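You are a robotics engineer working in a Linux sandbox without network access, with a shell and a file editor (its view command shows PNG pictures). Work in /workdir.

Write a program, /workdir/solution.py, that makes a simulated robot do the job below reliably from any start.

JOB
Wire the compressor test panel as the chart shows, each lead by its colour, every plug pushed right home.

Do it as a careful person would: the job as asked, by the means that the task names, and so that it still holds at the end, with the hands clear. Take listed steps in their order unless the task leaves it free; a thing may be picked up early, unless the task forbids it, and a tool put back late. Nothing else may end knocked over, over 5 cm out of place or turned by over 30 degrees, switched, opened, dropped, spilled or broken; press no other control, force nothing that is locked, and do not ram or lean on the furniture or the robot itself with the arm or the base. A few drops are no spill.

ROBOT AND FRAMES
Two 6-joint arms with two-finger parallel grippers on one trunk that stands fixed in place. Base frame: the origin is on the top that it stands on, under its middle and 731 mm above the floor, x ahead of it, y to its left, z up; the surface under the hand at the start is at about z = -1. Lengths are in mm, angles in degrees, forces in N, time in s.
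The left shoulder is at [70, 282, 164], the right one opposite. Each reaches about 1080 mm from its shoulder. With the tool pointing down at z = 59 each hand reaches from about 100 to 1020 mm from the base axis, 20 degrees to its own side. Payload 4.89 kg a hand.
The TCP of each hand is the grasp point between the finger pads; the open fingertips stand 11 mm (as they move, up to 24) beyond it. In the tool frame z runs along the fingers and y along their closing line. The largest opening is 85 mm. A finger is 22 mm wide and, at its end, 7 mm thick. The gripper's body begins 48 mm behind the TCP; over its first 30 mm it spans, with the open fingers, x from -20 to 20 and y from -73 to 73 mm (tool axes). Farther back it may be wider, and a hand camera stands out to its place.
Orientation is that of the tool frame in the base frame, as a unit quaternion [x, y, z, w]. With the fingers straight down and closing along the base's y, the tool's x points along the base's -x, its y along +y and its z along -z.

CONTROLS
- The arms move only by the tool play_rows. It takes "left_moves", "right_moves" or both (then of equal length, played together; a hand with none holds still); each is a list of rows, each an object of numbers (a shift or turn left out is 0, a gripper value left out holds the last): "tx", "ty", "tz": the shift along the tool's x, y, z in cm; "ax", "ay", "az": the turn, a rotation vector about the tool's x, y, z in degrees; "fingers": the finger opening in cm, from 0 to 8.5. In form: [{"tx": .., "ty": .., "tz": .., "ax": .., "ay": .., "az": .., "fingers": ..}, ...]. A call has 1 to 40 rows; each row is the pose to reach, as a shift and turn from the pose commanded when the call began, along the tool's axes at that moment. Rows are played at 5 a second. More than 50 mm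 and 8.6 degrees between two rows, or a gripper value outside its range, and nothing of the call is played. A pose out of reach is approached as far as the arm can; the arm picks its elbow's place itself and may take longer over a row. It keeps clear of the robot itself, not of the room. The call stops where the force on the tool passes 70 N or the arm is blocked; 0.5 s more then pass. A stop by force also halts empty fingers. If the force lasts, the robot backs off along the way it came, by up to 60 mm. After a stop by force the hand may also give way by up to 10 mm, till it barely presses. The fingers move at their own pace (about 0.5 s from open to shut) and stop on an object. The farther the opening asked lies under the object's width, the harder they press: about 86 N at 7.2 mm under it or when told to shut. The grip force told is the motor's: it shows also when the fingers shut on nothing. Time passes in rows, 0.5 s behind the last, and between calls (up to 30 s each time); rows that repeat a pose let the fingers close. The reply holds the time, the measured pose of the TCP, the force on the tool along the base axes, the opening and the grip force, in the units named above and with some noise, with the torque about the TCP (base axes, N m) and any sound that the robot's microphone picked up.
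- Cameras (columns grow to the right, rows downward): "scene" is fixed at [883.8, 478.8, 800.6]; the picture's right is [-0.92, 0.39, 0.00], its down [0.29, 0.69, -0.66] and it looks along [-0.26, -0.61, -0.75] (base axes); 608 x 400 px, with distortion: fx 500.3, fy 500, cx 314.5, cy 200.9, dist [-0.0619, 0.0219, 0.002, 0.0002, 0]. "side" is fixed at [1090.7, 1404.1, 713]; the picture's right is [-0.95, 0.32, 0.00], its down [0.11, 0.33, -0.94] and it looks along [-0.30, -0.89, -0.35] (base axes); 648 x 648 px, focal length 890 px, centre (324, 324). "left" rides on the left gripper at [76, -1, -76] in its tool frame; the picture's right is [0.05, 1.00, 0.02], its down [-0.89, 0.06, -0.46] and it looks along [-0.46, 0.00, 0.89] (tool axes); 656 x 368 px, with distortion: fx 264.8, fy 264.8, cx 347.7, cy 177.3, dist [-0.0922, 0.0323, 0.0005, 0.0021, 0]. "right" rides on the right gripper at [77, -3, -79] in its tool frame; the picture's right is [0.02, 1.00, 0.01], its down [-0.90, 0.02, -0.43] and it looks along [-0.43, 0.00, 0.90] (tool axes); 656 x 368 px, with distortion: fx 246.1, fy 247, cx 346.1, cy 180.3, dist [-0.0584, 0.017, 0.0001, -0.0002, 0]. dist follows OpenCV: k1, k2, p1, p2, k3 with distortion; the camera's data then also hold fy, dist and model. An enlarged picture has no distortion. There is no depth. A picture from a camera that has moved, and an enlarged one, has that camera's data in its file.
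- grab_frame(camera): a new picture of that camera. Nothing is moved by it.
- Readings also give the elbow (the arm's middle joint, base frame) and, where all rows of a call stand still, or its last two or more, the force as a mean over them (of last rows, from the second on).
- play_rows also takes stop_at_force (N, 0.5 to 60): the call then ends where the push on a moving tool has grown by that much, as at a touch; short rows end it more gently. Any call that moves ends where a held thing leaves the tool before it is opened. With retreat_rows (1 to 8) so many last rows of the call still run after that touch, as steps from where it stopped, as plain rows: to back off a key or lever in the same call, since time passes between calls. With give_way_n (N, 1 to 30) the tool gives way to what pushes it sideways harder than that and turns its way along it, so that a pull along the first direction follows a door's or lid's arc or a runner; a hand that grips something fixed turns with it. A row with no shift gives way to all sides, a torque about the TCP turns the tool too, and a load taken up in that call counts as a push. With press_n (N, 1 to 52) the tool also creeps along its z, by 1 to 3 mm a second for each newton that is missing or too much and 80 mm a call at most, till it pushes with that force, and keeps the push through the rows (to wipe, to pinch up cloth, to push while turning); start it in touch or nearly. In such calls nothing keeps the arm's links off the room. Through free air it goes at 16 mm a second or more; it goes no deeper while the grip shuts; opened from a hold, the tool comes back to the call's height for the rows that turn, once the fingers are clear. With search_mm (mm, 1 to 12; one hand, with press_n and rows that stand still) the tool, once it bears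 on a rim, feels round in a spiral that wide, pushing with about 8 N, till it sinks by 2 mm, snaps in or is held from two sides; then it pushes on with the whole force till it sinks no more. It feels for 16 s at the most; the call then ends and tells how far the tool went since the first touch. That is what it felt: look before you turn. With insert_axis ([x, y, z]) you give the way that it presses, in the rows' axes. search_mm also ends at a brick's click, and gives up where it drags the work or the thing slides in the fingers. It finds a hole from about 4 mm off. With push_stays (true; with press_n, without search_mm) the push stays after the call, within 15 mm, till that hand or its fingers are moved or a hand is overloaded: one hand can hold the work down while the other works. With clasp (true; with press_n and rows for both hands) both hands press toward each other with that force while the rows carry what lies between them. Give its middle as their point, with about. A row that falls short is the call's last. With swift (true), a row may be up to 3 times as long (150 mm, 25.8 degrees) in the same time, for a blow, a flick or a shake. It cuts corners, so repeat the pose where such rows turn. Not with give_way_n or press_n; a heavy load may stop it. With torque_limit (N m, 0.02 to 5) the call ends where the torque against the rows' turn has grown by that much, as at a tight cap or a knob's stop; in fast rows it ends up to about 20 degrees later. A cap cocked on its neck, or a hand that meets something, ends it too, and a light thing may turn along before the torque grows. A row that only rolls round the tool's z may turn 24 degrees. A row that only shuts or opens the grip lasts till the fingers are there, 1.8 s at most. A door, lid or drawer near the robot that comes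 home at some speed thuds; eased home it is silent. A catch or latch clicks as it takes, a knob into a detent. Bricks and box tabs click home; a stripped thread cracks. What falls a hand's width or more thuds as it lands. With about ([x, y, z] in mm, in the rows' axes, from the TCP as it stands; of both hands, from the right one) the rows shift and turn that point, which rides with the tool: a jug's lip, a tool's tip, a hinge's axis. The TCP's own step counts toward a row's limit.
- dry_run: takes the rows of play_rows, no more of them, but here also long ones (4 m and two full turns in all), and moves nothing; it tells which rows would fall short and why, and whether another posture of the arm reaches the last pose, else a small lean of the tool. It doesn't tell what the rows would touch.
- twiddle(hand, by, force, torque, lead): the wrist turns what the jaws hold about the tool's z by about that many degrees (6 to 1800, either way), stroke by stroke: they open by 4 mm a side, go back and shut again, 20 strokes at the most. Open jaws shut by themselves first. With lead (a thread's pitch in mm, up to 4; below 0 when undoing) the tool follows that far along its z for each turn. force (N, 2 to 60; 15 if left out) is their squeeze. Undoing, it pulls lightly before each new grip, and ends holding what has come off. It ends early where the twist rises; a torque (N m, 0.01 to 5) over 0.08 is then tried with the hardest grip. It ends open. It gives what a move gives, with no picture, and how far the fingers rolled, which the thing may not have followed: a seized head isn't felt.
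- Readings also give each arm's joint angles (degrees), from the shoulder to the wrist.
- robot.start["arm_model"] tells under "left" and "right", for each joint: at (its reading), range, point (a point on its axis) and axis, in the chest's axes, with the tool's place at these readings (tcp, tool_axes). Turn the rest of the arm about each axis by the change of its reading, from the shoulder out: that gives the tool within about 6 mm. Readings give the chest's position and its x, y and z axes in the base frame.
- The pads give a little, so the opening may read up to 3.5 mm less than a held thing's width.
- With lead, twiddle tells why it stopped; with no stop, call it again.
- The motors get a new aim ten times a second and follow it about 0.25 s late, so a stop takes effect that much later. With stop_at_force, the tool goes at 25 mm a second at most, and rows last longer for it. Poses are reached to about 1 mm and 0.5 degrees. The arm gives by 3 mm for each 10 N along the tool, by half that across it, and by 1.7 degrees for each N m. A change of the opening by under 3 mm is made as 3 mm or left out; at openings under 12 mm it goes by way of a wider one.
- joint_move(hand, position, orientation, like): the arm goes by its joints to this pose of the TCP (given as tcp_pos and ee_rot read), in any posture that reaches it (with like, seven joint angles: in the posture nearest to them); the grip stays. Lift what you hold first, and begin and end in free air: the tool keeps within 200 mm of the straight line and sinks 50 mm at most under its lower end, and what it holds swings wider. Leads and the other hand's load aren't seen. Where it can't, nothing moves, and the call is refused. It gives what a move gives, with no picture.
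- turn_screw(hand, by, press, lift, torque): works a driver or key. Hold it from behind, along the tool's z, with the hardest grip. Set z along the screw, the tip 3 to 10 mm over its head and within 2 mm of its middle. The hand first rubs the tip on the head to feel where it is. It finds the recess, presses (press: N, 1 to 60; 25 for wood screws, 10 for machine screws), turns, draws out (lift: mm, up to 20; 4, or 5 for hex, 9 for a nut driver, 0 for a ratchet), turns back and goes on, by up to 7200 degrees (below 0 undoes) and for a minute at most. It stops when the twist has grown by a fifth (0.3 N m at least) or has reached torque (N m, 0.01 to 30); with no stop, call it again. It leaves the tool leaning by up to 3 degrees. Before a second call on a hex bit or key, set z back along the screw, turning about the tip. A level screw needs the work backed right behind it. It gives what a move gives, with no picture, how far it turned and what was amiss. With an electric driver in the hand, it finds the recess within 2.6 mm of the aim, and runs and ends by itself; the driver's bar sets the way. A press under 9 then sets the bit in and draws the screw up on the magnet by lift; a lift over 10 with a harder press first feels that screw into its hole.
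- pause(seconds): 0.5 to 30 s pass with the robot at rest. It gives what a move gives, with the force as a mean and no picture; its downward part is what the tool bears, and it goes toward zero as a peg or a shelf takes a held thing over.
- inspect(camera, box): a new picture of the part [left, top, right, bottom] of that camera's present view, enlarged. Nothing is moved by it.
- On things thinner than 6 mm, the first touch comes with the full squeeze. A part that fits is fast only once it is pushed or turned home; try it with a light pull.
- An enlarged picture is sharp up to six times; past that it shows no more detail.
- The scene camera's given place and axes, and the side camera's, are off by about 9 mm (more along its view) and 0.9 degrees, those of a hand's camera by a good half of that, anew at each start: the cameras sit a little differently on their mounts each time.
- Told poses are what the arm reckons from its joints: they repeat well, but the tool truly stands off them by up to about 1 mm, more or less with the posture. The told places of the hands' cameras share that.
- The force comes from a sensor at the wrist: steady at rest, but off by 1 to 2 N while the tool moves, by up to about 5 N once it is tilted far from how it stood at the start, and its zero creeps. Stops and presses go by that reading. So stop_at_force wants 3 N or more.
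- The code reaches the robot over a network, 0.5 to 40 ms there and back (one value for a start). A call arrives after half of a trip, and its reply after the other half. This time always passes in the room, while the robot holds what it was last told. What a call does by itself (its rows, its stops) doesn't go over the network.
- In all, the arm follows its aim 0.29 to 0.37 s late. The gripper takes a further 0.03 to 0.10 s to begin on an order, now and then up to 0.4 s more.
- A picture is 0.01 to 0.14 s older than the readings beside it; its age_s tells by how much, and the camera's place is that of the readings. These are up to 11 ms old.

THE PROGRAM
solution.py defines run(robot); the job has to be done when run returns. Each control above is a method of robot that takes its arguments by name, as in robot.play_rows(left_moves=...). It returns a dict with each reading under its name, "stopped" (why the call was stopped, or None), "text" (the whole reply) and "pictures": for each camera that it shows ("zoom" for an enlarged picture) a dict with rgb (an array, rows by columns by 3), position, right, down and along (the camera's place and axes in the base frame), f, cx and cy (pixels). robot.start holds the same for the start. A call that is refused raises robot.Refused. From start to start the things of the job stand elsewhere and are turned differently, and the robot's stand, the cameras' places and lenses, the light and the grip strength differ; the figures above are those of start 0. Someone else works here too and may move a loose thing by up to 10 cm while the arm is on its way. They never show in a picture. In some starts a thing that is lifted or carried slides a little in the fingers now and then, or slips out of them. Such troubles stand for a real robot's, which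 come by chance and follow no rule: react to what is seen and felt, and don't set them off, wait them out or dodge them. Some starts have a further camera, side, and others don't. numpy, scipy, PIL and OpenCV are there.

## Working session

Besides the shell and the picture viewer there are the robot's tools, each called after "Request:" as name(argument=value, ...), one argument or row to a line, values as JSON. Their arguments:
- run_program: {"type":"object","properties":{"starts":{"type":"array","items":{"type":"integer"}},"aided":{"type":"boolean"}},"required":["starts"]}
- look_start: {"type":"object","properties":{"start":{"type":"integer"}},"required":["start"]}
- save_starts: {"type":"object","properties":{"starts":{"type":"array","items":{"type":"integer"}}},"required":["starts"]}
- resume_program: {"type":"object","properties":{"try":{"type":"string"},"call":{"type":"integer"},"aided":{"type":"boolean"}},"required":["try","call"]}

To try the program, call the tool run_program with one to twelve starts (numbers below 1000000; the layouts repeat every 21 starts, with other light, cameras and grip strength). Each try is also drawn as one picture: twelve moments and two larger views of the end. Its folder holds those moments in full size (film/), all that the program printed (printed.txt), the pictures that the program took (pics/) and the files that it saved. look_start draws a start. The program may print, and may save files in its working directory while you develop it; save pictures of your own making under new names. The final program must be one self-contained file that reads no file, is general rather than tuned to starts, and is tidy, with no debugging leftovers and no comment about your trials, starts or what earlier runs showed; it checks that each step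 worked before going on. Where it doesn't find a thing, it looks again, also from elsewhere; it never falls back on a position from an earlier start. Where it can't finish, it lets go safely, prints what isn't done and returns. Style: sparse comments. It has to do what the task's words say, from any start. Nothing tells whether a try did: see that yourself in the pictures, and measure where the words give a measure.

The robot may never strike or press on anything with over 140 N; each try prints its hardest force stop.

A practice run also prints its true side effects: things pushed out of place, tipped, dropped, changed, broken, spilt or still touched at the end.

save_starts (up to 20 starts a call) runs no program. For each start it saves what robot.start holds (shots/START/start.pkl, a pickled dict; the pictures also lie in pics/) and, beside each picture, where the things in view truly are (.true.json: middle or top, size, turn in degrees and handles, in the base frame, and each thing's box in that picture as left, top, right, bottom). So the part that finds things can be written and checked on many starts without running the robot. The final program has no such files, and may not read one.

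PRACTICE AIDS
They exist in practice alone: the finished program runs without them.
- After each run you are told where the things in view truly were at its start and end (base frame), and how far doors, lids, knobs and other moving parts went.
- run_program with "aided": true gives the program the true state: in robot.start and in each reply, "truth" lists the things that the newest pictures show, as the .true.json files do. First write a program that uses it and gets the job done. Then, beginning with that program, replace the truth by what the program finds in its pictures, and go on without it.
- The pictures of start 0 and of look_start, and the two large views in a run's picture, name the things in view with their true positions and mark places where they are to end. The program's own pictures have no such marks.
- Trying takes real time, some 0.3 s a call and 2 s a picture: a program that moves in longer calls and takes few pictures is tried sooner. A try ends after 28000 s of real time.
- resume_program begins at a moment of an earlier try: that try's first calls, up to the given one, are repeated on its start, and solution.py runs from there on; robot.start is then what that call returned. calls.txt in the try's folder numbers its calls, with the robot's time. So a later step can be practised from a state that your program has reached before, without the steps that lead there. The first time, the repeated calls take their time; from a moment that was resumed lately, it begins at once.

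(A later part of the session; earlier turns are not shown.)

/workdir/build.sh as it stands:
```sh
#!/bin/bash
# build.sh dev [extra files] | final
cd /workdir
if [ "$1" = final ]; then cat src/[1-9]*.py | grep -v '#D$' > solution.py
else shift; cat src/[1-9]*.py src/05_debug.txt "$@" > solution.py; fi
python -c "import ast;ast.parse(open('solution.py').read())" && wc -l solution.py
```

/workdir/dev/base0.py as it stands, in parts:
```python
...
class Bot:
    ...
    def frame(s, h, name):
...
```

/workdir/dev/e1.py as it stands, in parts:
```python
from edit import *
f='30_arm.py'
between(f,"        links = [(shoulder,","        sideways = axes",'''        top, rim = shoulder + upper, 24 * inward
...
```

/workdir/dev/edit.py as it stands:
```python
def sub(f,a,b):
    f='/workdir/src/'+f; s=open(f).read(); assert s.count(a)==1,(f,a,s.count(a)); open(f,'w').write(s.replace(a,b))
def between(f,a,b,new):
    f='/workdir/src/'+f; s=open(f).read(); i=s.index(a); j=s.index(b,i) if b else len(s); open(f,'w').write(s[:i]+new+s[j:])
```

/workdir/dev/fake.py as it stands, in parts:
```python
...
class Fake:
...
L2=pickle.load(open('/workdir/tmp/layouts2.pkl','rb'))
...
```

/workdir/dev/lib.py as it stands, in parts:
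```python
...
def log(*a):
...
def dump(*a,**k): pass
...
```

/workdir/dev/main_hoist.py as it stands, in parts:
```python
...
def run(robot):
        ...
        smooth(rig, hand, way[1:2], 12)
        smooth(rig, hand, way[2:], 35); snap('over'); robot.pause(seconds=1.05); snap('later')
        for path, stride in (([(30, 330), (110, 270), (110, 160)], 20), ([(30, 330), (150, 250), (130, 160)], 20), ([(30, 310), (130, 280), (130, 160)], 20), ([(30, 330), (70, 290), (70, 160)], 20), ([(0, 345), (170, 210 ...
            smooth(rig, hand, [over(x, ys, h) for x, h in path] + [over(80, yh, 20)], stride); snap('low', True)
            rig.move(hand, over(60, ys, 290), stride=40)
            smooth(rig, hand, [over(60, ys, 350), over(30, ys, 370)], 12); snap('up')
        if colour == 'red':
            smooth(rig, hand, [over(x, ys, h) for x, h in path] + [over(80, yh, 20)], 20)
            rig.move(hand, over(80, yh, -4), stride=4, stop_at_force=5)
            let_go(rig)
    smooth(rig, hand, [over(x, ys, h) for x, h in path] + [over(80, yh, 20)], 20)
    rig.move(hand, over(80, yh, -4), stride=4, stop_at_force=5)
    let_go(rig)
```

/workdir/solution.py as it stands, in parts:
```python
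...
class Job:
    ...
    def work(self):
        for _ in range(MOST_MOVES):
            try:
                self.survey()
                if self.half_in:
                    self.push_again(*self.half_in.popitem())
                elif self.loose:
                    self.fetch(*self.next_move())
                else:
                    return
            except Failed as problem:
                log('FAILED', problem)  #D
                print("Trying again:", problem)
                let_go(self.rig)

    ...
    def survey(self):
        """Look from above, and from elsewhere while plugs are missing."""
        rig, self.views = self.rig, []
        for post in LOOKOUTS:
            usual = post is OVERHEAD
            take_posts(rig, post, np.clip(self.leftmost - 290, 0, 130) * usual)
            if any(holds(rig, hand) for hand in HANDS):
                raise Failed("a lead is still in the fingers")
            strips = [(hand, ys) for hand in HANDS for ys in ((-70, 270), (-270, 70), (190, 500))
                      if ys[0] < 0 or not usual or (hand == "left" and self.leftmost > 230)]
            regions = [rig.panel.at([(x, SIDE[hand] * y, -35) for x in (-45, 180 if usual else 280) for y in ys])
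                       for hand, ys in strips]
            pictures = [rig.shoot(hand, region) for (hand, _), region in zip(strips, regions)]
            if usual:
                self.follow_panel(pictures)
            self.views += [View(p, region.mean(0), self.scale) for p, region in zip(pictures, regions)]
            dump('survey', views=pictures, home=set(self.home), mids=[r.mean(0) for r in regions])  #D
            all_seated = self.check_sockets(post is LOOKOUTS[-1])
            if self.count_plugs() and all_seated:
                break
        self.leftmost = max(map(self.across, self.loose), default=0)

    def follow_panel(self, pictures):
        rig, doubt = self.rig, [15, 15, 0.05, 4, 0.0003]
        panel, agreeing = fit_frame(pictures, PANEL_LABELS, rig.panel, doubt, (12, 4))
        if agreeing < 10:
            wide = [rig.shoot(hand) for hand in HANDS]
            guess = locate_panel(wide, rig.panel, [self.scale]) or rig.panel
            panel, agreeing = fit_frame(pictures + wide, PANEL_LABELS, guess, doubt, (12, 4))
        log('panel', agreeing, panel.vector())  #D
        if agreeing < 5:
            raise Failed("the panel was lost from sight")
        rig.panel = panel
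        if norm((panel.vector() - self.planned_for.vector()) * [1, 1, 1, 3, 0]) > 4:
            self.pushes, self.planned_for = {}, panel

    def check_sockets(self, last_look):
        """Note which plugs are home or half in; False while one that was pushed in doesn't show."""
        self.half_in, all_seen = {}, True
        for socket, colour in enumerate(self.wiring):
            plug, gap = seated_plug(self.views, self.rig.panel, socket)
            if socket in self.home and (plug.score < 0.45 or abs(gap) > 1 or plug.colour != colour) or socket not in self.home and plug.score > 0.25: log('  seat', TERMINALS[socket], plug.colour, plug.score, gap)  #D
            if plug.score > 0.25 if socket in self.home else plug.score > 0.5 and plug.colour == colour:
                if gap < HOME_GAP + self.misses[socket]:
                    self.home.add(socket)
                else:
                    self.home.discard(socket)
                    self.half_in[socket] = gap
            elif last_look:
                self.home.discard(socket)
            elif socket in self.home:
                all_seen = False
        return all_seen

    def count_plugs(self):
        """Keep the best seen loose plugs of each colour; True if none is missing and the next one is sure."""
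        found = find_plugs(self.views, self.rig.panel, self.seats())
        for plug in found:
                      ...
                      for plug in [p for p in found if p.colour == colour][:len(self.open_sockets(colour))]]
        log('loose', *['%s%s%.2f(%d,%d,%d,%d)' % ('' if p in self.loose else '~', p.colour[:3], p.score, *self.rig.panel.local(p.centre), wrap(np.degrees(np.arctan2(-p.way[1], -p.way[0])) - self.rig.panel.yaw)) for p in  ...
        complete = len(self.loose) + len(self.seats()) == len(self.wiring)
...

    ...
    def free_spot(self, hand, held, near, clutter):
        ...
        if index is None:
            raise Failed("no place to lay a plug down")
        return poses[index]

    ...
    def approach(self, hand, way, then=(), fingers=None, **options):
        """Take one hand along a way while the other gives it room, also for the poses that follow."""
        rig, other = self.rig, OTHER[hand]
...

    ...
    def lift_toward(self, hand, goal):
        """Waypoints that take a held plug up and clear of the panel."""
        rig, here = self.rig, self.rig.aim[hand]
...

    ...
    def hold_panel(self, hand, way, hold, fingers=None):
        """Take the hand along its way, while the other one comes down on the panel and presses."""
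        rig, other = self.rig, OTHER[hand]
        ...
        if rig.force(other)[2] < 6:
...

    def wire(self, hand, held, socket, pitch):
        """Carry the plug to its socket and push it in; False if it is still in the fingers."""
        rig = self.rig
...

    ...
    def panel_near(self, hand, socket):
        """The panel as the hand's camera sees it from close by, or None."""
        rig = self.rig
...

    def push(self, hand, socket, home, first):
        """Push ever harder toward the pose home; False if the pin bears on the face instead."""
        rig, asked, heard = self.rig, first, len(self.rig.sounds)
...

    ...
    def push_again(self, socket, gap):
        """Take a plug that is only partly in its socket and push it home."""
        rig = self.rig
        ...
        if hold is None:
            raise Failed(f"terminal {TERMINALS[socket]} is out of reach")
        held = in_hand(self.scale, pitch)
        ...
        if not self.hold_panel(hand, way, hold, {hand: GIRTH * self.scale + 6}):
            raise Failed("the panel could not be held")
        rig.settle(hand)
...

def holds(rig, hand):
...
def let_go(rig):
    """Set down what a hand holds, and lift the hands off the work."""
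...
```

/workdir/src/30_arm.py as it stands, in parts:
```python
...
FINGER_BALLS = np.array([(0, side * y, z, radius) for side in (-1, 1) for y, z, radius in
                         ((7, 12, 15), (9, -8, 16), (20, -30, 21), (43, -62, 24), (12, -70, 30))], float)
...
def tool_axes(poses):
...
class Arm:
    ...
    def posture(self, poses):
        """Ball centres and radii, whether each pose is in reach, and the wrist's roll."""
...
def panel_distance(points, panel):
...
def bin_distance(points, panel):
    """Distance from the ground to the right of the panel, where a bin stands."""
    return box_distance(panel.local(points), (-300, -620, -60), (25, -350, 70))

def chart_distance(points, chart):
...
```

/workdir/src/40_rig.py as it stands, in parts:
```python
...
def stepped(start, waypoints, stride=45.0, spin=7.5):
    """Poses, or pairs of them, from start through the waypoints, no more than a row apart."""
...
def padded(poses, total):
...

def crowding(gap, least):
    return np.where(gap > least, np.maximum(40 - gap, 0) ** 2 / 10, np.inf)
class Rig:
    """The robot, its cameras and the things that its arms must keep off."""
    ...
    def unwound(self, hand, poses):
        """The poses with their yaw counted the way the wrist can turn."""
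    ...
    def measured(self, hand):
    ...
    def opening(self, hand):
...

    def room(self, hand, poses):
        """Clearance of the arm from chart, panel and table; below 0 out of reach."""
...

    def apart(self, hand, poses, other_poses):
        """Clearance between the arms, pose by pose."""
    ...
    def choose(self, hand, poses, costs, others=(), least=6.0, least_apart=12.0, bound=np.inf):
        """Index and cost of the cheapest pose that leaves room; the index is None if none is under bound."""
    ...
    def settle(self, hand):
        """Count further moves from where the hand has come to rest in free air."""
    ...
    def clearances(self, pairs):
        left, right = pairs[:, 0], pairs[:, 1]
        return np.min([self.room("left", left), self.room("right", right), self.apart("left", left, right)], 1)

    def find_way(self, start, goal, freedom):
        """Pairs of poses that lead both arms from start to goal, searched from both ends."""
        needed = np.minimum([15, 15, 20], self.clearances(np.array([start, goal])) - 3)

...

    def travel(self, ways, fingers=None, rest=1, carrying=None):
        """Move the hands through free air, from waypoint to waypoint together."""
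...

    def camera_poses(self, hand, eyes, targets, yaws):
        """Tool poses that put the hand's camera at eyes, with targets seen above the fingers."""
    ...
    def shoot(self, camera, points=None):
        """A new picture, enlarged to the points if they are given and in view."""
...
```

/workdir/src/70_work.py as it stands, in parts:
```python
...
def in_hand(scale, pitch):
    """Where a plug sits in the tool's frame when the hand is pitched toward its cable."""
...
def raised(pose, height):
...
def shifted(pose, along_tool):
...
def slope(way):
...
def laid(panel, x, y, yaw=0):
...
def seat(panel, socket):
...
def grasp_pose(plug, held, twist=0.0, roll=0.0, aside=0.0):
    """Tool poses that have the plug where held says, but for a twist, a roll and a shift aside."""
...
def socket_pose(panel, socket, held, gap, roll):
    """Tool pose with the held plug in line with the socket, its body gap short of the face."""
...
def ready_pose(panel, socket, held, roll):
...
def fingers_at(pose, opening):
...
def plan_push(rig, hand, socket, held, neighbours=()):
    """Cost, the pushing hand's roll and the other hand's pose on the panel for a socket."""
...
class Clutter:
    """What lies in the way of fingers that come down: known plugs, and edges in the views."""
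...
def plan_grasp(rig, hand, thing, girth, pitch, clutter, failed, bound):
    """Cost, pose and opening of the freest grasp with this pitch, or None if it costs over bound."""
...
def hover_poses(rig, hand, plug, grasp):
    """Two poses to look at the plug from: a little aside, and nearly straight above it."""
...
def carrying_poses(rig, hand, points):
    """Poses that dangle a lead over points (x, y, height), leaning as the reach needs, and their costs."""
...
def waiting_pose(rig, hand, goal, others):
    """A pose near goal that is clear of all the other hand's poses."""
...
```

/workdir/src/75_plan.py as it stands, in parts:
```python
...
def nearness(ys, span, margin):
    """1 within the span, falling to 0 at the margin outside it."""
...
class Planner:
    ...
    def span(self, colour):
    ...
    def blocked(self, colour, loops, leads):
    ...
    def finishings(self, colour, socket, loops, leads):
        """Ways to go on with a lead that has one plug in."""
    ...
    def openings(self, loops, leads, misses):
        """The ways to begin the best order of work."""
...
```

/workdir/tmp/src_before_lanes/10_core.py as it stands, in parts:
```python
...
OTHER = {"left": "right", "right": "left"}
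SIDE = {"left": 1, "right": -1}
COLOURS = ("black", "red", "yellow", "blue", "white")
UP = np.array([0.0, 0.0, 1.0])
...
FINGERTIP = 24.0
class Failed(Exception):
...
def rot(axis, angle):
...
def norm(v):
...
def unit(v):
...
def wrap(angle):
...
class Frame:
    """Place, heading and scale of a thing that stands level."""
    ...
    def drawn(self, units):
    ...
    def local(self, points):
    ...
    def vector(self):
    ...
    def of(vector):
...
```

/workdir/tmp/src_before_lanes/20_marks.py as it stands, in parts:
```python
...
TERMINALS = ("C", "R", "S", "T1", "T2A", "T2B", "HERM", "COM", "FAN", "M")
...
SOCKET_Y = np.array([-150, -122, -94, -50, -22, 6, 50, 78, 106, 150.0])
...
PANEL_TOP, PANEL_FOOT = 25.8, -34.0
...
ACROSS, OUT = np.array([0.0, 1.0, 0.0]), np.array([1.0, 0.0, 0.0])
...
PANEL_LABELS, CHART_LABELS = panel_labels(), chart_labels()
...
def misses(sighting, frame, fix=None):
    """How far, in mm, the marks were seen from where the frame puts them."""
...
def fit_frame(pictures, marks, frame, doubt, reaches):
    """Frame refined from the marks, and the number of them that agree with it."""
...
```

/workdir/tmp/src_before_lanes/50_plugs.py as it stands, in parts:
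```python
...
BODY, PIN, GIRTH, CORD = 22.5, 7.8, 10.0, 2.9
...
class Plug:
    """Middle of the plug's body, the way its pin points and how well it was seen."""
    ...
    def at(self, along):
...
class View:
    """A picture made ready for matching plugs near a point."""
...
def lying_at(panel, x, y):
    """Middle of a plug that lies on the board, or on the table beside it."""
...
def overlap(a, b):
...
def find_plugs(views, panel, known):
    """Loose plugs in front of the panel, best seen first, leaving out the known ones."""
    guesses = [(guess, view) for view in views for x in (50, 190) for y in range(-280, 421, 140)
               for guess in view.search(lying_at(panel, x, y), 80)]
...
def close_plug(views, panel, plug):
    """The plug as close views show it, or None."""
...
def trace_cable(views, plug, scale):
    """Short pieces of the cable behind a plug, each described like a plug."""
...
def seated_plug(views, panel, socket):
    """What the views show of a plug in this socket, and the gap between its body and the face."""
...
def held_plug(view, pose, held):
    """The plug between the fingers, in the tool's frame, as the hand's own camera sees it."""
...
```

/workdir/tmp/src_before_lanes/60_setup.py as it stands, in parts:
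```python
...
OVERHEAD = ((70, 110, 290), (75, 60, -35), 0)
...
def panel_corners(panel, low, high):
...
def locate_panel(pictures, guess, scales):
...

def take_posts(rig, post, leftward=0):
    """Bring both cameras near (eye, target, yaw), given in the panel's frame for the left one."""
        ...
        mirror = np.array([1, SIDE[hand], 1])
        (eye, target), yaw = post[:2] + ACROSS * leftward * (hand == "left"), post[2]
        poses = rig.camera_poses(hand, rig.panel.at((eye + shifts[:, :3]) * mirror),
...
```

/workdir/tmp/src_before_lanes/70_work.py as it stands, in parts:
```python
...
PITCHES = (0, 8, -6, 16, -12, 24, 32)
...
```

```bash
cd /workdir && python - <<'EOF'
import sys; sys.path.insert(0,'dev')
from edit import *
sub('30_arm.py','(-300, -620, -60), (25, -350, 70)','(-150, -620, -60), (25, -350, 70)')
between('40_rig.py','    def travel(self','    def camera_poses','''    def travel(self, ways, fingers=None, rest=1, carrying=None, steady=False, **options):
        """Move the hands through free air, from waypoint to waypoint together."""
        count = max(len(way) for way in ways.values())
        goals = np.stack([padded(self.unwound(hand, ways.get(hand, [self.aim[hand]])), count)
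                          for hand in HANDS], 1)
        freedom = np.array([[0.3 if hand == carrying else 1.0] for hand in HANDS])
        way = [np.array([self.aim[hand] for hand in HANDS])]
        for goal in goals:
            way += self.find_way(way[-1], goal, freedom)
        rows = stepped(way[0], way[1:])
        if steady:
            rows = steadied(way[0], rows)
        if len(way) > count + 1 or self.clearances(rows).min() < 3: log('  way', len(way) - 1 - count, len(rows), self.clearances(rows))  #D
        return self.play(dict(zip(HANDS, padded(rows, len(rows) + rest).swapaxes(0, 1))), fingers, **options)

''')
sub('40_rig.py','def crowding(','''def steadied(start, rows):
    """The rows averaged over one swing of a hanging lead, so that it doesn't begin to swing."""
    weights = (0.7, 1, 1, 1, 1, 0.7)
    rows = padded([start] * 5 + list(rows), len(rows) + 10)
    return np.array([np.average(rows[k:k + 6], 0, weights) for k in range(len(rows) - 5)])


def crowding(''')
sub('60_setup.py','def take_posts(rig, post, leftward=0):','def take_posts(rig, post, outward=None):')
sub('60_setup.py','post[:2] + ACROSS * leftward * (hand == "left"), post[2]','post[:2] + ACROSS * (outward[hand] if outward else 0), post[2]')
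sub('50_plugs.py','for y in range(-280, 421, 140)','for y in range(-380, 461, 140)')
EOF
cat > src/80_job.py <<'EOF'


# ------------------------------------------------------------------ the job

Grasp = namedtuple("Grasp", "cost move plug thing pose opening")
LOOKOUTS = (OVERHEAD, ((150, 200, 300), (110, 170, -35), -30), ((170, 90, 200), (60, 60, -35), -150))
LANDING = (14, 6, 3.5, 2, 0.7, -0.6, -2, -4, -6)
GIVE = np.array([0.15, 0.15, 0.3])
HOME_GAP = 1.6
MOST_MOVES, MOST_SETBACKS = 48, 12


class Job:
    def __init__(self, rig, wiring):
        self.rig, self.wiring, self.scale = rig, wiring, rig.panel.scale
        self.planner, self.pushes = Planner(rig, wiring), {}
        self.home, self.half_in = set(), {}
        self.loose, self.views, self.mirages, self.bad_grasps, self.lanes = [], [], [], [], [0]
        self.misses = Counter()

    def open_sockets(self, colour):
        return [k for k in self.planner.sockets[colour] if k not in self.home and k not in self.half_in]

    def across(self, points):
        return self.rig.panel.local(points)[..., 1]

    def work(self):
        setbacks = 0
        for _ in range(MOST_MOVES):
            try:
                self.survey()
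                if self.half_in:
                    self.push_again(*self.half_in.popitem())
                elif self.loose:
                    self.fetch(self.next_moves())
                else:
                    return
                setbacks = 0
            except Failed as problem:
                log('FAILED', problem)  #D
                setbacks += 1
                if setbacks > MOST_SETBACKS:
                    raise
                print("Trying again:", problem)
                let_go(self.rig)

    # looking

    def survey(self):
        """Look from above, and from elsewhere while plugs are missing."""
        rig, self.views = self.rig, []
        extent = {hand: max(SIDE[hand] * y for y in self.lanes) for hand in HANDS}
        for post in LOOKOUTS:
            usual = post is OVERHEAD
            take_posts(rig, post, {hand: np.clip(extent[hand] - 290, 0, 150) * usual for hand in HANDS})
            if any(holds(rig, hand) for hand in HANDS):
                raise Failed("a lead is still in the fingers")
            strips = [(hand, ys) for hand in HANDS for ys in ((-70, 270), (-270, 70), (190, 520))
                      if ys[0] < 0 or not usual or extent[hand] > 230]
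            regions = [rig.panel.at([(x, SIDE[hand] * y, -35) for x in (-45, 190 if usual else 280) for y in ys])
                       for hand, ys in strips]
            pictures = [rig.shoot(hand, region) for (hand, _), region in zip(strips, regions)]
            if usual:
                self.follow_panel(pictures)
            self.views += [View(p, region.mean(0), self.scale) for p, region in zip(pictures, regions)]
            dump('survey', views=pictures, home=set(self.home), mids=[r.mean(0) for r in regions])  #D
            all_seated = self.check_sockets(post is LOOKOUTS[-1])
            if self.count_plugs() and all_seated:
                break
        self.lanes = [0] + [self.across(plug.centre) for plug in self.loose]

    def follow_panel(self, pictures):
        rig, doubt = self.rig, [15, 15, 0.05, 4, 0.0003]
        panel, agreeing = fit_frame(pictures, PANEL_LABELS, rig.panel, doubt, (12, 4))
        if agreeing < 10:
            wide = [rig.shoot(hand) for hand in HANDS]
            guess = locate_panel(wide, rig.panel, [self.scale]) or rig.panel
            panel, agreeing = fit_frame(pictures + wide, PANEL_LABELS, guess, doubt, (12, 4))
        if agreeing < 20 or norm(panel.vector() - rig.panel.vector()) > 0.7: log('panel', agreeing, panel.vector() - rig.panel.vector())  #D
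        if agreeing < 5:
            raise Failed("the panel was lost from sight")
        rig.panel = panel
        if norm((panel.vector() - self.planner.panel.vector()) * [1, 1, 1, 3, 0]) > 8:
            self.planner, self.pushes = Planner(rig, self.wiring), {}

    def check_sockets(self, last_look):
        """Note which plugs are home or half in; False while one that was pushed in doesn't show."""
        self.half_in, all_seen = {}, True
        for socket, colour in enumerate(self.wiring):
            plug, gap = seated_plug(self.views, self.rig.panel, socket)
            if socket in self.home and (plug.score < 0.45 or abs(gap) > 1 or plug.colour != colour) or socket not in self.home and plug.score > 0.25: log('  seat', TERMINALS[socket], plug.colour, plug.score, gap)  #D
            if plug.score > 0.25 if socket in self.home else plug.score > 0.5 and plug.colour == colour:
                if gap < HOME_GAP + self.misses[socket]:
                    self.home.add(socket)
                else:
                    self.home.discard(socket)
                    self.half_in[socket] = gap
            elif last_look:
                self.home.discard(socket)
            elif socket in self.home:
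                all_seen = False
        return all_seen

    def count_plugs(self):
        """Keep the best seen loose plugs of each colour; True if each open lead shows one clearly."""
        found = find_plugs(self.views, self.rig.panel, self.seats())
        for plug in found:
            plug.score -= 0.15 * sum(p.colour == plug.colour and overlap(p, plug) for p in self.mirages)
        found = sorted((plug for plug in found if plug.score > 0.3), key=lambda plug: -plug.score)
        self.loose, clear = [], True
        for colour in filter(self.open_sockets, COLOURS):
            ends = [plug for plug in found if plug.colour == colour][:len(self.open_sockets(colour))]
            self.loose += ends[:1] + [plug for plug in ends[1:]
                                      if plug.score > min(0.35 + norm(plug.centre - ends[0].centre) / 700, 0.62)]
            clear &= bool(ends) and ends[0].score > 0.55
        log('loose', *['%s%s%.2f(%d,%d,%d,%d)' % ('' if p in self.loose else '~', p.colour[:3], p.score, *self.rig.panel.local(p.centre), wrap(np.degrees(np.arctan2(-p.way[1], -p.way[0])) - self.rig.panel.yaw)) for p in found if p in self.loose or p.score > 0.5])  #D
        return clear

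    def seats(self):
        return [seat(self.rig.panel, socket) for socket in (*self.home, *self.half_in)]

    def clutter(self, plug, close_views=None):
        others = [other for other in self.loose if other is not plug] + self.seats()
        heights = np.arange(2, 42, 3) if close_views else [2]
        return Clutter(close_views or self.views, heights, others, self.scale)

    # choosing

    def loops(self):
        return [colour for colour in set(self.wiring) if not self.open_sockets(colour)]

    def next_moves(self):
        """The moves worth making with the lead whose turn it is."""
        leads = {}
        for plug in self.loose:
            leads[plug.colour] = np.append(leads.get(plug.colour, []), self.across(plug.centre))
        fresh = {colour: ys for colour, ys in leads.items() if len(self.open_sockets(colour)) == 2}
        begun = min(leads.keys() - fresh.keys(), key=self.misses.__getitem__, default=None)
        if begun and (self.misses[begun] < 5 or not fresh):
            return self.planner.finishings(begun, *self.open_sockets(begun), self.loops(), leads)
        return self.planner.openings(set(self.wiring) - fresh.keys(), fresh, self.misses)

    def push_cost(self, move, pitch):
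        key = (move.hand, move.socket, pitch)
        if key not in self.pushes:
            self.pushes[key] = plan_push(self.rig, move.hand, move.socket, in_hand(self.scale, pitch))[0]
        return max(self.pushes[key] - self.planner.push[move.hand][move.socket], 0)

    def choose_grasp(self, moves, plugs):
        """The best move with its grasp; plugs are (plug, pieces of its cable, clutter)."""
        options = []
        for move, (plug, cable, clutter) in itertools.product(moves, plugs):
            ways = [(0, plug, pitch) for pitch in PITCHES]
            if move.socket is None:
                ways += [(0, plug, pitch) for pitch in ROUGH_PITCHES]
                ways += [(120, piece, pitch) for piece in cable for pitch in (0, -20)]
            options += [(move.cost + extra + 0.06 * pitch ** 2 - 2 * min(pitch, 0) + 500 * max(0.75 - plug.score, 0),
                         move, plug, thing, pitch, clutter) for extra, thing, pitch in ways]
        best, known = Grasp(NEVER, *[None] * 5), {}
        for cost, move, plug, thing, pitch, clutter in sorted(options, key=lambda option: option[0]):
            if cost + 15 > best.cost:
                break
            if (key := (move.hand, thing, pitch)) not in known:
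                known[key] = plan_grasp(self.rig, move.hand, thing, GIRTH if thing is plug else CORD + 3, pitch,
                                        clutter, self.bad_grasps, best.cost - cost)
            if known[key] and (cost := cost + known[key][0]) < best.cost:
                cost += 0 if move.socket is None or pitch == 0 else self.push_cost(move, pitch)
                if cost < best.cost:
                    best = Grasp(cost, move, plug, thing, *known[key][1:])
                    note = (pitch, 'plug' if thing is plug else 'cable', known[key][0])  #D
        if best.move is None:
            raise Failed(f"the {moves[0].colour} lead is out of reach")
        log('  grasp', int(best.cost), *best.move[1:], self.rig.panel.local(best.thing.centre).astype(int), *note, best.pose[3:].astype(int), best.opening)  #D
        return best

    def free_spot(self, hand, held, x, y):
        """Tool pose that lays what is held down in the open, close to (x, y) in the panel's frame."""
        rig, poses, costs = self.rig, [], []
        clutter = Clutter(self.views, [2], [p for p in self.loose if p.colour != held.colour], self.scale)
        for dx, dy, yaw in itertools.product((0, 25, -20, 55), range(-90, 91, 15), (0, -25, 25)):
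            poses.append(grasp_pose(laid(rig.panel, x + dx, y + dy, yaw), held))
            costs.append(3 * abs(dy) + abs(dx) + abs(yaw) + clutter.cost(poses[-1], 20) / 2
                         + np.interp(y + dy, LANES, self.planner.blocked(None, self.loops(), {}), NEVER, NEVER))
        index, _ = rig.choose(hand, poses, np.array(costs), least=3)
        if index is None:
            raise Failed("no place to lay a plug down")
        return poses[index]

    # handling

    def fetch(self, moves):
        rig, colour = self.rig, moves[0].colour
        self.misses[colour] += 1
        ends = [plug for plug in self.loose if plug.colour == colour]
        first = self.choose_grasp(moves, [(plug, [Plug(colour, plug.at(-50), plug.way)], self.clutter(plug))
                                          for plug in ends])
        hand = first.move.hand
        views = self.look_closer(hand, first.plug, first.pose)
        plug = close_plug(views, rig.panel, first.plug)
        if plug is None:
            self.mirages.append(first.plug)
            raise Failed(f"a {colour} plug is not where it was seen")
        cable = trace_cable(views, plug, self.scale)[1:]
        for piece in cable:
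            piece.centre = lying_at(rig.panel, *rig.panel.local(piece.centre)[:2])
        grasp = self.choose_grasp([move for move in moves if move.hand == hand],
                                  [(plug, cable, self.clutter(first.plug, views))])
        move = grasp.move
        self.bad_grasps.append(grasp.pose)
        held = self.grip(hand, grasp)
        self.lanes += [move.place, move.landing or 0]
        if move.landing is not None:
            mate = next((end for end in ends if end is not first.plug), plug)
            shorter = norm(grasp.thing.centre - plug.centre) + 0.7 * slope(held.way)
            self.hoist(hand, mate, move.landing, shorter, self.entangled(ends) or grasp.thing is not plug)
        if move.socket is not None and self.wire(hand, held, move.socket):
            self.misses = Counter({socket: self.misses[socket] for socket in self.home})
        else:
            self.lay_down(hand, self.free_spot(hand, held, 80 + norm(grasp.thing.centre - plug.centre), move.place))
            self.misses[colour] -= 0.7
        self.bad_grasps.pop()

    def entangled(self, plugs):
        ys = self.across(np.concatenate([plug.at(np.array([0, -60])) for plug in plugs]))
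        return any(nearness(ys, self.planner.span(colour), 15).any() for colour in self.loops())

    def approach(self, hand, way, then=(), fingers=None, **options):
        """Take one hand along a way while the other gives it room, also for the poses that follow."""
        rig, other = self.rig, OTHER[hand]
        wait = waiting_pose(rig, other, rig.aim[other], [*way[::-1 - len(way) // 6], *then])
        return rig.travel({hand: way, other: [wait]}, None if fingers is None else {hand: fingers}, **options)

    def look_closer(self, hand, plug, grasp):
        rig = self.rig
        aside, above = hover_poses(rig, hand, plug, grasp)
        region = plug.at(-15) + 58 * np.array([OUT, -OUT, ACROSS, -ACROSS]) @ rot("z", grasp[3]).T
        self.approach(hand, [aside], [above, grasp], 0, rest=2)
        pictures = [rig.shoot(hand, region)]
        rig.travel({hand: [above]})
        pictures.append(rig.shoot(hand, region))
        dump('hover', views=pictures, plug=plug)  #D
        return [View(picture, plug.centre, self.scale) for picture in pictures]

    def grip(self, hand, grasp):
        """Shut the fingers on the plug or its cable; returns that in the tool's frame."""
        rig, (*_, plug, thing, pose, opening) = self.rig, grasp
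        self.approach(hand, [raised(pose, 70), raised(pose, 45)], [pose], opening, carrying=hand)
        rig.settle(hand)
        stopped = rig.move(hand, pose, stride=5, stop_at_force=13)
        short = rig.measured(hand)[2] - pose[2]
        if stopped or short > 1.5: log('  landed', rig.measured(hand) - rig.unwound(hand, pose), rig.force(hand), rig.opening(hand))  #D
        if short < (5 if stopped else 12):
            rig.move(hand, raised(pose, short + 0.3 if rig.force(hand)[2] > 3 else 0), fingers=0, rest=1)
            width = rig.opening(hand) / self.scale
            log('  shut', width, rig.force(hand))  #D
            if abs(width - GIRTH) < 1.1 if thing is plug else 0.2 * CORD < width < 1.6 * CORD:
                here = rig.measured(hand)
                centre, way = np.array([thing.centre - here[:3], thing.way]) @ tool_axes(here) * [1, 0, 1]
                return Plug(plug.colour, centre, unit(way))
        dump('missed', views=[rig.shoot(c, plug.centre + 45 * np.r_[np.eye(3), -np.eye(3)]) for c in (hand, 'scene')])  #D
        rig.move(hand, rig.measured(hand), fingers=opening + 3, rest=1)
        rig.move(hand, raised(pose, 60), stride=5, stop_at_force=8)
        raise Failed(f"the fingers did not get hold of the {plug.colour} lead")

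    def check_hold(self, hand):
        if not holds(self.rig, hand):
            raise Failed("a lead slipped out of the fingers")

    def lift_toward(self, hand, goal):
        """Waypoints that take a held plug up and clear of the panel."""
        rig, here = self.rig, self.rig.aim[hand]
        up = raised(here, max(rig.panel.origin[2] + 50 - here[2], 0))
        out = up + np.r_[rig.panel.axes @ OUT * max(60 - rig.panel.local(up[:3])[0], 0), 0, 0, 0]
        options = out + np.outer((0, 0.15, 0.3, 0.6), rig.unwound(hand, goal) - out)
        return [here + (up - here) * 0.4, options[np.argmax(rig.room(hand, options) > 3)]]

    def hoist(self, hand, mate, lane, shorter, warily):
        """Lift the held lead clear of the others and land its free plug in the lane."""
        rig = self.rig
        x, y, _ = rig.panel.local(mate.centre)
        for nearer in np.linspace(y, lane, 6):
            points = [(np.clip(x - 20, 40, 110), nearer, z) for z in (290, TRANSIT)] + list(TOUCHDOWN + lane * ACROSS)
            poses, costs = carrying_poses(rig, hand, points - shorter * UP)
            if np.isfinite(costs).all():
                break
        else:
            raise Failed(f"the {mate.colour} lead cannot be lifted clear")
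        poses = rig.unwound(hand, poses)
        lift = self.lift_toward(hand, poses[0])
        log('  hoist', int(y), int(nearer), int(shorter), warily, poses[:, 4:].round().astype(int).tolist())  #D
        way = np.r_[lift, stepped(lift[-1], poses[:1], 35), stepped(poses[0], poses[1:2], 14)]
        if self.approach(hand, way, carrying=hand, rest=0, steady=True, **{"stop_at_force": 6} if warily else {}):
            rig.move(hand, *lift[::-1])
            raise Failed(f"the {mate.colour} lead is caught")
        self.check_hold(hand)
        for way in (stepped(poses[1], poses[2:3], 35), stepped(poses[2], poses[3:], 20)):
            self.approach(hand, way, poses[2:], carrying=hand, rest=0, steady=True)
            self.check_hold(hand)

    def lay_down(self, hand, pose):
        rig = self.rig
        self.approach(hand, self.lift_toward(hand, raised(pose, 60)) + [raised(pose, 60), raised(pose, 14)],
                      [pose], carrying=hand, rest=0)
        rig.move(hand, raised(pose, -4), stride=4, stop_at_force=5)
        log('  laid', rig.panel.local(pose[:3]), rig.measured(hand)[2] - pose[2], rig.opening(hand))  #D
        self.lanes.append(self.across(pose[:3]))
        let_go(rig)

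    def hold_panel(self, hand, way, down, fingers=None):
        """Take the hand along its way, while the other one comes down on the panel and presses."""
        rig, other = self.rig, OTHER[hand]
        wait = waiting_pose(rig, other, raised(down, 90), way)
        landing = [shifted(down, -45 * UP)] + [raised(down, height) for height in LANDING]
        stopped = rig.travel({hand: way, other: [wait] * (len(way) - 1) + landing}, fingers, rest=0, carrying=hand)
        axes = tool_axes(down)
        for _ in range(3):
            force = rig.force(other)
            log('  press', force, (rig.aim[other] - down)[:3], (rig.measured(other) - rig.unwound(other, down)))  #D
            if stopped or not 4 < force[2] < 36:
                break
            deeper = shifted(rig.aim[other], GIVE * ((force - 48 * UP) @ axes))
            stopped = rig.move(other, deeper, stride=2.5)
        return not stopped and rig.force(other)[2] > 25

    def wire(self, hand, held, socket):
        """Carry the plug to its socket and push it in; False if it is still in the fingers."""
        rig, other = self.rig, OTHER[hand]
        for attempt in range(3):
            _, roll, down = plan_push(rig, hand, socket, held, self.home & {socket - 1, socket + 1})
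            if down is None:
                break
            ready = ready_pose(rig.panel, socket, held, roll)
            holding = self.hold_panel(hand, ([] if attempt else self.lift_toward(hand, ready)) + [ready], down)
            self.check_hold(hand)
            seen, panel = self.look_at_held(hand, held), self.panel_near(hand, socket)
            held = seen if seen.score > 0.45 else held
            pose = socket_pose(rig.panel, socket, held, 0, roll)
            sits_well = (panel_distance(fingers_at(pose, GIRTH * self.scale), rig.panel).min() > 0.5
                         and held.centre[0] < 16 and held.centre[2] < FINGERTIP)
            has_room = rig.room(hand, pose)[0] > 0 and rig.apart(hand, pose, down)[0] > 0
            if not (sits_well and has_room): log('  cannot', sits_well, held.centre, rig.room(hand, pose)[0], rig.apart(hand, pose, down)[0])  #D
            if holding and panel and held is seen and sits_well and has_room:
                if self.insert(hand, panel, socket, held, roll):
                    self.release(hand)
                    return True
                sits_well = False
            rig.travel({hand: [ready], other: [raised(down, 10), shifted(down, -60 * UP)]}, rest=0)
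            if not sits_well:
                break
        return False

    def look_at_held(self, hand, held):
        here = self.rig.measured(hand)
        centre = here[:3] + tool_axes(here) @ held.centre
        picture = self.rig.shoot(hand, centre + 34 * np.array([OUT, -OUT]) @ tool_axes(here).T)
        seen = held_plug(View(picture, centre, self.scale), here, held)  #D
        dump('held', views=[picture], held=held, hand=hand)  #D
        log('  held', seen.score, seen.centre - held.centre, slope(seen.way) - slope(held.way), here[3:].astype(int))  #D
        return held_plug(View(picture, centre, self.scale), here, held)

    def panel_near(self, hand, socket):
        """The panel as the hand's camera sees it from close by, or None."""
        rig = self.rig
        picture = rig.shoot(hand, panel_corners(rig.panel, SOCKET_Y[socket] - 60, SOCKET_Y[socket] + 60))
        panel, agreeing = fit_frame([picture], PANEL_LABELS, rig.panel, [8, 8, 0.05, 1.5, 0.0003], (9,))
        if agreeing < 3 or norm(panel.vector() - rig.panel.vector()) > 1.2: log('  local', agreeing, panel.vector() - rig.panel.vector())  #D
        return panel if agreeing >= 2 else None

    def insert(self, hand, panel, socket, held, roll):
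        rig = self.rig
        for rise in (0, 2.5, -2.5):
            far, near, home = (raised(socket_pose(panel, socket, held, gap, roll), rise)
                               for gap in (17, PIN * self.scale + 4, 0))
            rig.move(hand, far, near, stride=20)
            if norm(rig.force(hand)) < 6:
                rig.settle(hand)
            if self.push(hand, socket, home, 2.5):
                return True
        rig.move(hand, far, stride=10)
        return False

    def push(self, hand, socket, home, first):
        """Push ever harder toward the pose home; False if the pin bears on the face instead."""
        rig, asked, heard = self.rig, first, len(self.rig.sounds)
        outward = rig.panel.axes @ OUT
        for next_force in (30, 42, 52, 58, 58, 58):
            stopped = rig.move(hand, home + np.r_[outward * asked, 0, 0, 0], stride=2.5)
            gap, force = (rig.measured(hand) - home)[:3] @ outward, rig.force(hand) @ outward
            log('  push', asked, (rig.measured(hand) - home)[:3] @ rig.panel.axes, rig.force(hand) @ rig.panel.axes, rig.force(OTHER[hand]) @ rig.panel.axes)  #D
            if any("snap" in sound for sound in rig.sounds[heard:]):
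                self.home.add(socket)
                break
            if gap > PIN * self.scale - 2 and force > 18:
                return False
            if stopped or force > 54 or gap < -3:
                break
            asked -= np.clip(0.25 * (next_force - force), 0.5, 7)
        return True

    def release(self, hand):
        rig, other = self.rig, OTHER[hand]
        here, down = rig.measured(hand), rig.measured(other)
        rig.play({hand: [here] * 4}, {hand: np.array([0, 0, 1, 1]) * (GIRTH * self.scale + 5)})
        rig.travel({hand: [shifted(here, [-3, 0, -35]), shifted(here, [-8, 0, -80])],
                    other: [raised(down, 10), shifted(down, -80 * UP)]}, rest=0)

    def push_again(self, socket, gap):
        """Take a plug that is only partly in its socket and push it home."""
        rig = self.rig
        log('AGAIN', TERMINALS[socket], gap)  #D
        self.misses[socket] += 0.3
        plans = [(*plan_push(rig, hand, socket, held, self.home & {socket - 1, socket + 1}), hand, held)
                 for hand in HANDS for held in (in_hand(self.scale, 0), in_hand(self.scale, 16))]
        _, roll, down, hand, held = min(plans, key=lambda plan: plan[0])
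        if down is None:
            raise Failed(f"terminal {TERMINALS[socket]} is out of reach")
        pose = socket_pose(rig.panel, socket, held, gap, roll)
        way = [shifted(pose, -80 * UP), shifted(pose, -30 * UP)]
        if not self.hold_panel(hand, way, down, {hand: GIRTH * self.scale + 6}):
            raise Failed("the panel could not be held")
        rig.settle(hand)
        if not rig.move(hand, pose, stride=5, stop_at_force=8):
            rig.move(hand, pose, fingers=0, rest=1)
            if rig.opening(hand) > 0.8 * GIRTH * self.scale:
                self.push(hand, socket, socket_pose(rig.panel, socket, held, 0, roll), gap - 4)
        self.release(hand)


EOF
sed -n '/^def holds/,$p' tmp/src_before_lanes/80_job.py >> src/80_job.py; ./build.sh dev
cat > dev/t_flow.py <<'EOF'
# kinematic rehearsal of the whole job with made-up plugs (no pictures)
from fake import *
import lib
W=['black','red','yellow','black','red','blue','yellow','blue','white','white']
class F2(Fake):
    def play_rows(s,**k):
        st=Fake.play_rows(s,**k); st['text']=''; st['stopped']=None
        for h in HANDS:
            for r in k.get(h+'_moves',[]):
                if 'fingers' in r: st[h+'_gripper_width']=max(r['fingers']*10,s.girth); st[h+'_gripper_force']=80*(r['fingers']==0)
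        return st
lib.occupied=lambda v,p:np.zeros(p.shape[:2]); lib.View=lambda *a:None
lib.close_plug=lambda v,P,p:p; lib.trace_cable=lambda v,p,s:[Plug(p.colour,p.at(-a),p.way) for a in (26,35,44,53,62)]
Rig.shoot=lambda *a:None
def look(s,h,held): held.score=1; return held
Job.look_at_held=look; Job.panel_near=lambda s,h,k:s.rig.panel
def push(s,h,k,*a): s.home.add(k); return True
Job.push=push
hp=Job.hold_panel; Job.hold_panel=lambda *a:hp(*a) or True
cg=Job.choose_grasp
def cg2(s,*a): s.g=cg(s,*a); return s.g
Job.choose_grasp=cg2
pl=Rig.play
def play(s,rows,*a,**k):
    n=max(len(v) for v in rows.values()); c=s.clearances(np.stack([padded(rows.get(h,[s.aim[h]]),n) for h in HANDS],1))
    if c.min()<0: s.out.append('!%s%s'%([f.name for f in traceback.extract_stack()][2:-1],c.astype(int)))
    return pl(s,rows,*a,**k)
import traceback
Rig.play=play
seed=int(sys.argv[2]) if len(sys.argv)>2 else 0
for k in [int(a) for a in sys.argv[1].split(',')]:
    g=np.random.default_rng(k+100*seed); f=F2(k); r=Rig(f); r.panel,r.chart=Frame.of(L2[k][0]),Frame.of(L2[k][1]); P=r.panel; f.girth=10*P.scale; t=time.time()
    job=Job(r,W); out=r.out=[]
    def mk(c,x,y,yaw): p=laid(P,x,y,yaw); p.colour,p.score=c,.9; return p
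    job.loose=[mk(c,g.uniform(35,110),y*P.scale/1.18+d+g.uniform(-8,8),g.uniform(-40,40)) for c,y in dict(red=-185,blue=-105,white=0,black=93,yellow=177).items() for d in (-20,20)]
    for n in range(20):
        if not job.loose: break
        try:
            ys=[0]+[job.across(p.centre) for p in job.loose]
            take_posts(r,OVERHEAD,{h:np.clip(max(SIDE[h]*y for y in ys)-290,0,150) for h in HANDS})
            if n==0: del out[:]
            job.fetch(job.next_moves()); m=job.g.move
            job.loose=[p for p in job.loose if p.colour!=m.colour]
            done=m.socket in job.home
            if m.landing is not None: job.loose.append(mk(m.colour,g.uniform(80,110),m.landing+g.uniform(-25,25),g.uniform(-35,35)+(0.25*(job.planner.ys[m.socket]-m.landing) if done else 0)))
            if not done: job.loose.append(mk(m.colour,80,m.place,0))
            out.append('%s/%s%s'%(m.colour[:3],m.hand[0],TERMINALS[m.socket] if done else '>%d'%m.place))
        except Failed as e:
            out.append('[%s %s]'%(e,[x.name for x in traceback.extract_tb(e.__traceback__)][1:-1])); let_go(r)
    print(k,'cpu %d sim %d'%(time.time()-t,f.t),*out,flush=True)
EOF
cd dev && timeout 550 python t_flow.py 0,12
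```

```text
1925 solution.py
0 cpu 14 sim 372 whi/l>460 blu/l>340 red/rR red/lT2A bla/rC bla/lT1 yel/rS yel/lHERM blu/lT2B blu/lCOM whi/lFAN whi/lM
12 cpu 20 sim 409 !['lay_down', 'let_go', 'move'][ 114 -500  396] !['lay_down', 'let_go'][ 114 -500  396] !['lay_down', 'let_go'][116  -5 396] whi/l>460 !['lay_down', 'let_go', 'move'][ 127 -500  357] !['lay_down', 'let_go'][ 127 -500  370] !['lay_down', 'let_go'][130  -5 370] blu/l>360 !['lay_down', 'let_go', 'move'][  75 -500   17] !['lay_down', 'let_go'][  75 -500   17] red/l>-60 red/lR red/lT2A bla/lC bla/lT1 yel/lS yel/lHERM blu/lT2B blu/lCOM whi/lFAN whi/lM
```

```bash
cd /workdir/dev && python - <<'EOF'
s=open('t_flow.py').read()
s=s.replace("if 'fingers' in r: st[h+'_gripper_width']=max(r['fingers']*10,s.girth);","if 'fingers' in r: st[h+'_gripper_width']=max(r['fingers']*10,s.girth*(st[h+'_tcp_pos'][2]<60));")
open('t_flow.py','w').write(s)
EOF
(timeout 570 python t_flow.py 1,2,3,4,5,6,7,8,9 > ../tmp/tab0.txt 2>&1 & timeout 570 python t_flow.py 10,11,12,13,14,15,16,17,18,19 > ../tmp/tab1.txt 2>&1; wait); cat ../tmp/tab0.txt ../tmp/tab1.txt | cut -c1-700
```

```text
1 cpu 14 sim 341 whi/l>460 blu/l>340 red/rR red/lT2A bla/rT1 bla/rC yel/rS yel/lHERM blu/rT2B blu/rCOM whi/lFAN whi/lM
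2 cpu 15 sim 346 whi/l>460 blu/l>370 red/lT2A red/rR bla/rC bla/lT1 yel/rS yel/lHERM blu/lT2B blu/lCOM whi/lFAN whi/lM
3 cpu 14 sim 340 whi/l>460 blu/l>340 red/rT2A red/rR bla/rC bla/lT1 yel/rS yel/lHERM blu/rT2B blu/lCOM whi/lFAN whi/lM
4 cpu 15 sim 341 whi/l>460 blu/l>360 red/lT2A red/lR bla/rC bla/lT1 yel/lS yel/lHERM blu/lT2B blu/lCOM whi/lFAN whi/lM
5 cpu 16 sim 358 bla/l>290 whi/l>-280 blu/lCOM blu/rT2B yel/lHERM yel/rS red/lT2A red/lR bla/lT1 bla/lC whi/lFAN whi/lM
6 cpu 15 sim 360 whi/l>-310 blu/l>260 red/lR red/rT2A bla/lT1 bla/lC yel/lS yel/lHERM blu/rT2B blu/rCOM whi/lFAN whi/lM
7 cpu 15 sim 347 whi/l>460 blu/l>340 red/rT2A red/rR bla/rC bla/lT1 yel/rS yel/lHERM blu/rT2B blu/lCOM whi/lFAN whi/lM
8 cpu 16 sim 357 whi/l>-310 blu/l>250 red/rT2A red/rR bla/rC bla/lT1 yel/rS yel/lHERM blu/rT2B blu/rCOM whi/lFAN whi/lM
9 cpu 16 sim 341 whi/l>460 blu/l>350 red/lT2A red/rR bla/lC bla/lT1 yel/lS yel/lHERM blu/lT2B blu/lCOM whi/lFAN whi/lM
10 cpu 14 sim 343 whi/l>460 blu/l>340 red/rT2A red/rR bla/rC bla/lT1 yel/rS yel/lHERM blu/rT2B blu/lCOM whi/lFAN whi/lM
11 cpu 15 sim 344 whi/l>460 blu/l>340 red/rR red/lT2A bla/rC bla/lT1 yel/rS yel/lHERM blu/rT2B blu/rCOM whi/lFAN whi/lM
12 cpu 20 sim 370 whi/l>460 blu/l>360 red/l>-60 red/lR red/lT2A bla/lC bla/lT1 yel/lS yel/lHERM blu/lT2B blu/lCOM whi/lFAN whi/lM
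13 cpu 15 sim 335 whi/l>460 blu/l>350 red/lT2A red/lR !['wire', 'release', 'travel'][-500   28   25] bla/lC bla/lT1 yel/lS yel/lHERM blu/lT2B blu/lCOM whi/lFAN whi/lM
14 cpu 15 sim 340 bla/r>-290 yel/l>280 whi/lM whi/lFAN blu/rCOM blu/rT2B yel/lHERM yel/rS red/rT2A red/rR bla/rT1 bla/rC
15 cpu 16 sim 339 whi/l>460 blu/l>360 red/lR red/lT2A !['wire', 'release', 'travel'][-500    6   37] bla/lC bla/lT1 yel/lS yel/lHERM blu/lT2B blu/lCOM whi/lFAN whi/lM
16 cpu 15 sim 345 whi/l>460 blu/l>360 red/rR red/rT2A bla/rC bla/lT1 yel/rS yel/lHERM blu/rT2B blu/rCOM whi/lFAN whi/lM
17 cpu 15 sim 342 whi/l>460 blu/r>320 red/rT2A red/rR bla/rC bla/lT1 yel/rS yel/lHERM blu/rT2B blu/rCOM whi/lFAN whi/lM
18 cpu 15 sim 346 bla/l>-290 yel/l>-220 whi/lM whi/lFAN blu/lCOM blu/rT2B yel/lHERM yel/rS red/lT2A red/lR bla/lT1 bla/lC
19 cpu 15 sim 344 whi/l>460 blu/l>330 red/rT2A red/rR bla/rC bla/lT1 yel/rS yel/lHERM blu/rT2B blu/rCOM whi/lFAN whi/lM
```

```bash
cd /workdir && python - <<'EOF'
import sys; sys.path.insert(0,'dev')
from edit import *
between('40_rig.py','    def room(self','    def apart(','''    def margins(self, hand, poses):
        """Clearance of the arm from the things round it, and a mark far below 0 where it is out of reach."""
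        balls, radii, reachable, roll = self.arms[hand].posture(np.atleast_2d(poses))
        gap = chart_distance(balls, self.chart) - radii
        height = balls[..., 2] - self.panel.drawn(UP * PANEL_FOOT)[2]
        near = 4 * (np.min([panel_distance(balls, self.panel), bin_distance(balls, self.panel), height], 0) - radii)
        near[:, -len(FINGER_BALLS):] = np.inf
        return np.minimum(gap, near).min(1), np.where(reachable & (np.abs(roll) < 170), 500.0, -500.0)

    def room(self, hand, poses):
        return np.minimum(*self.margins(hand, poses))

''')
sub('40_rig.py','np.min([self.room("left", left), self.room("right", right), self.apart("left", left, right)], 1)','np.min([*self.margins("left", left), *self.margins("right", right), self.apart("left", left, right)], 1)')
sub('40_rig.py','np.minimum([15, 15, 20],','np.minimum([15, 0, 15, 0, 20],')
EOF
./build.sh dev; cd dev; python t_flow.py 13 1
```

```text
1928 solution.py
13 cpu 14 sim 338 whi/l>460 blu/l>330 red/lT2A red/lR !['wire', 'release', 'travel'][  -3 -500   28  500   25] bla/lC bla/lT1 yel/lS yel/lHERM blu/lT2B blu/lCOM whi/lFAN whi/lM
```

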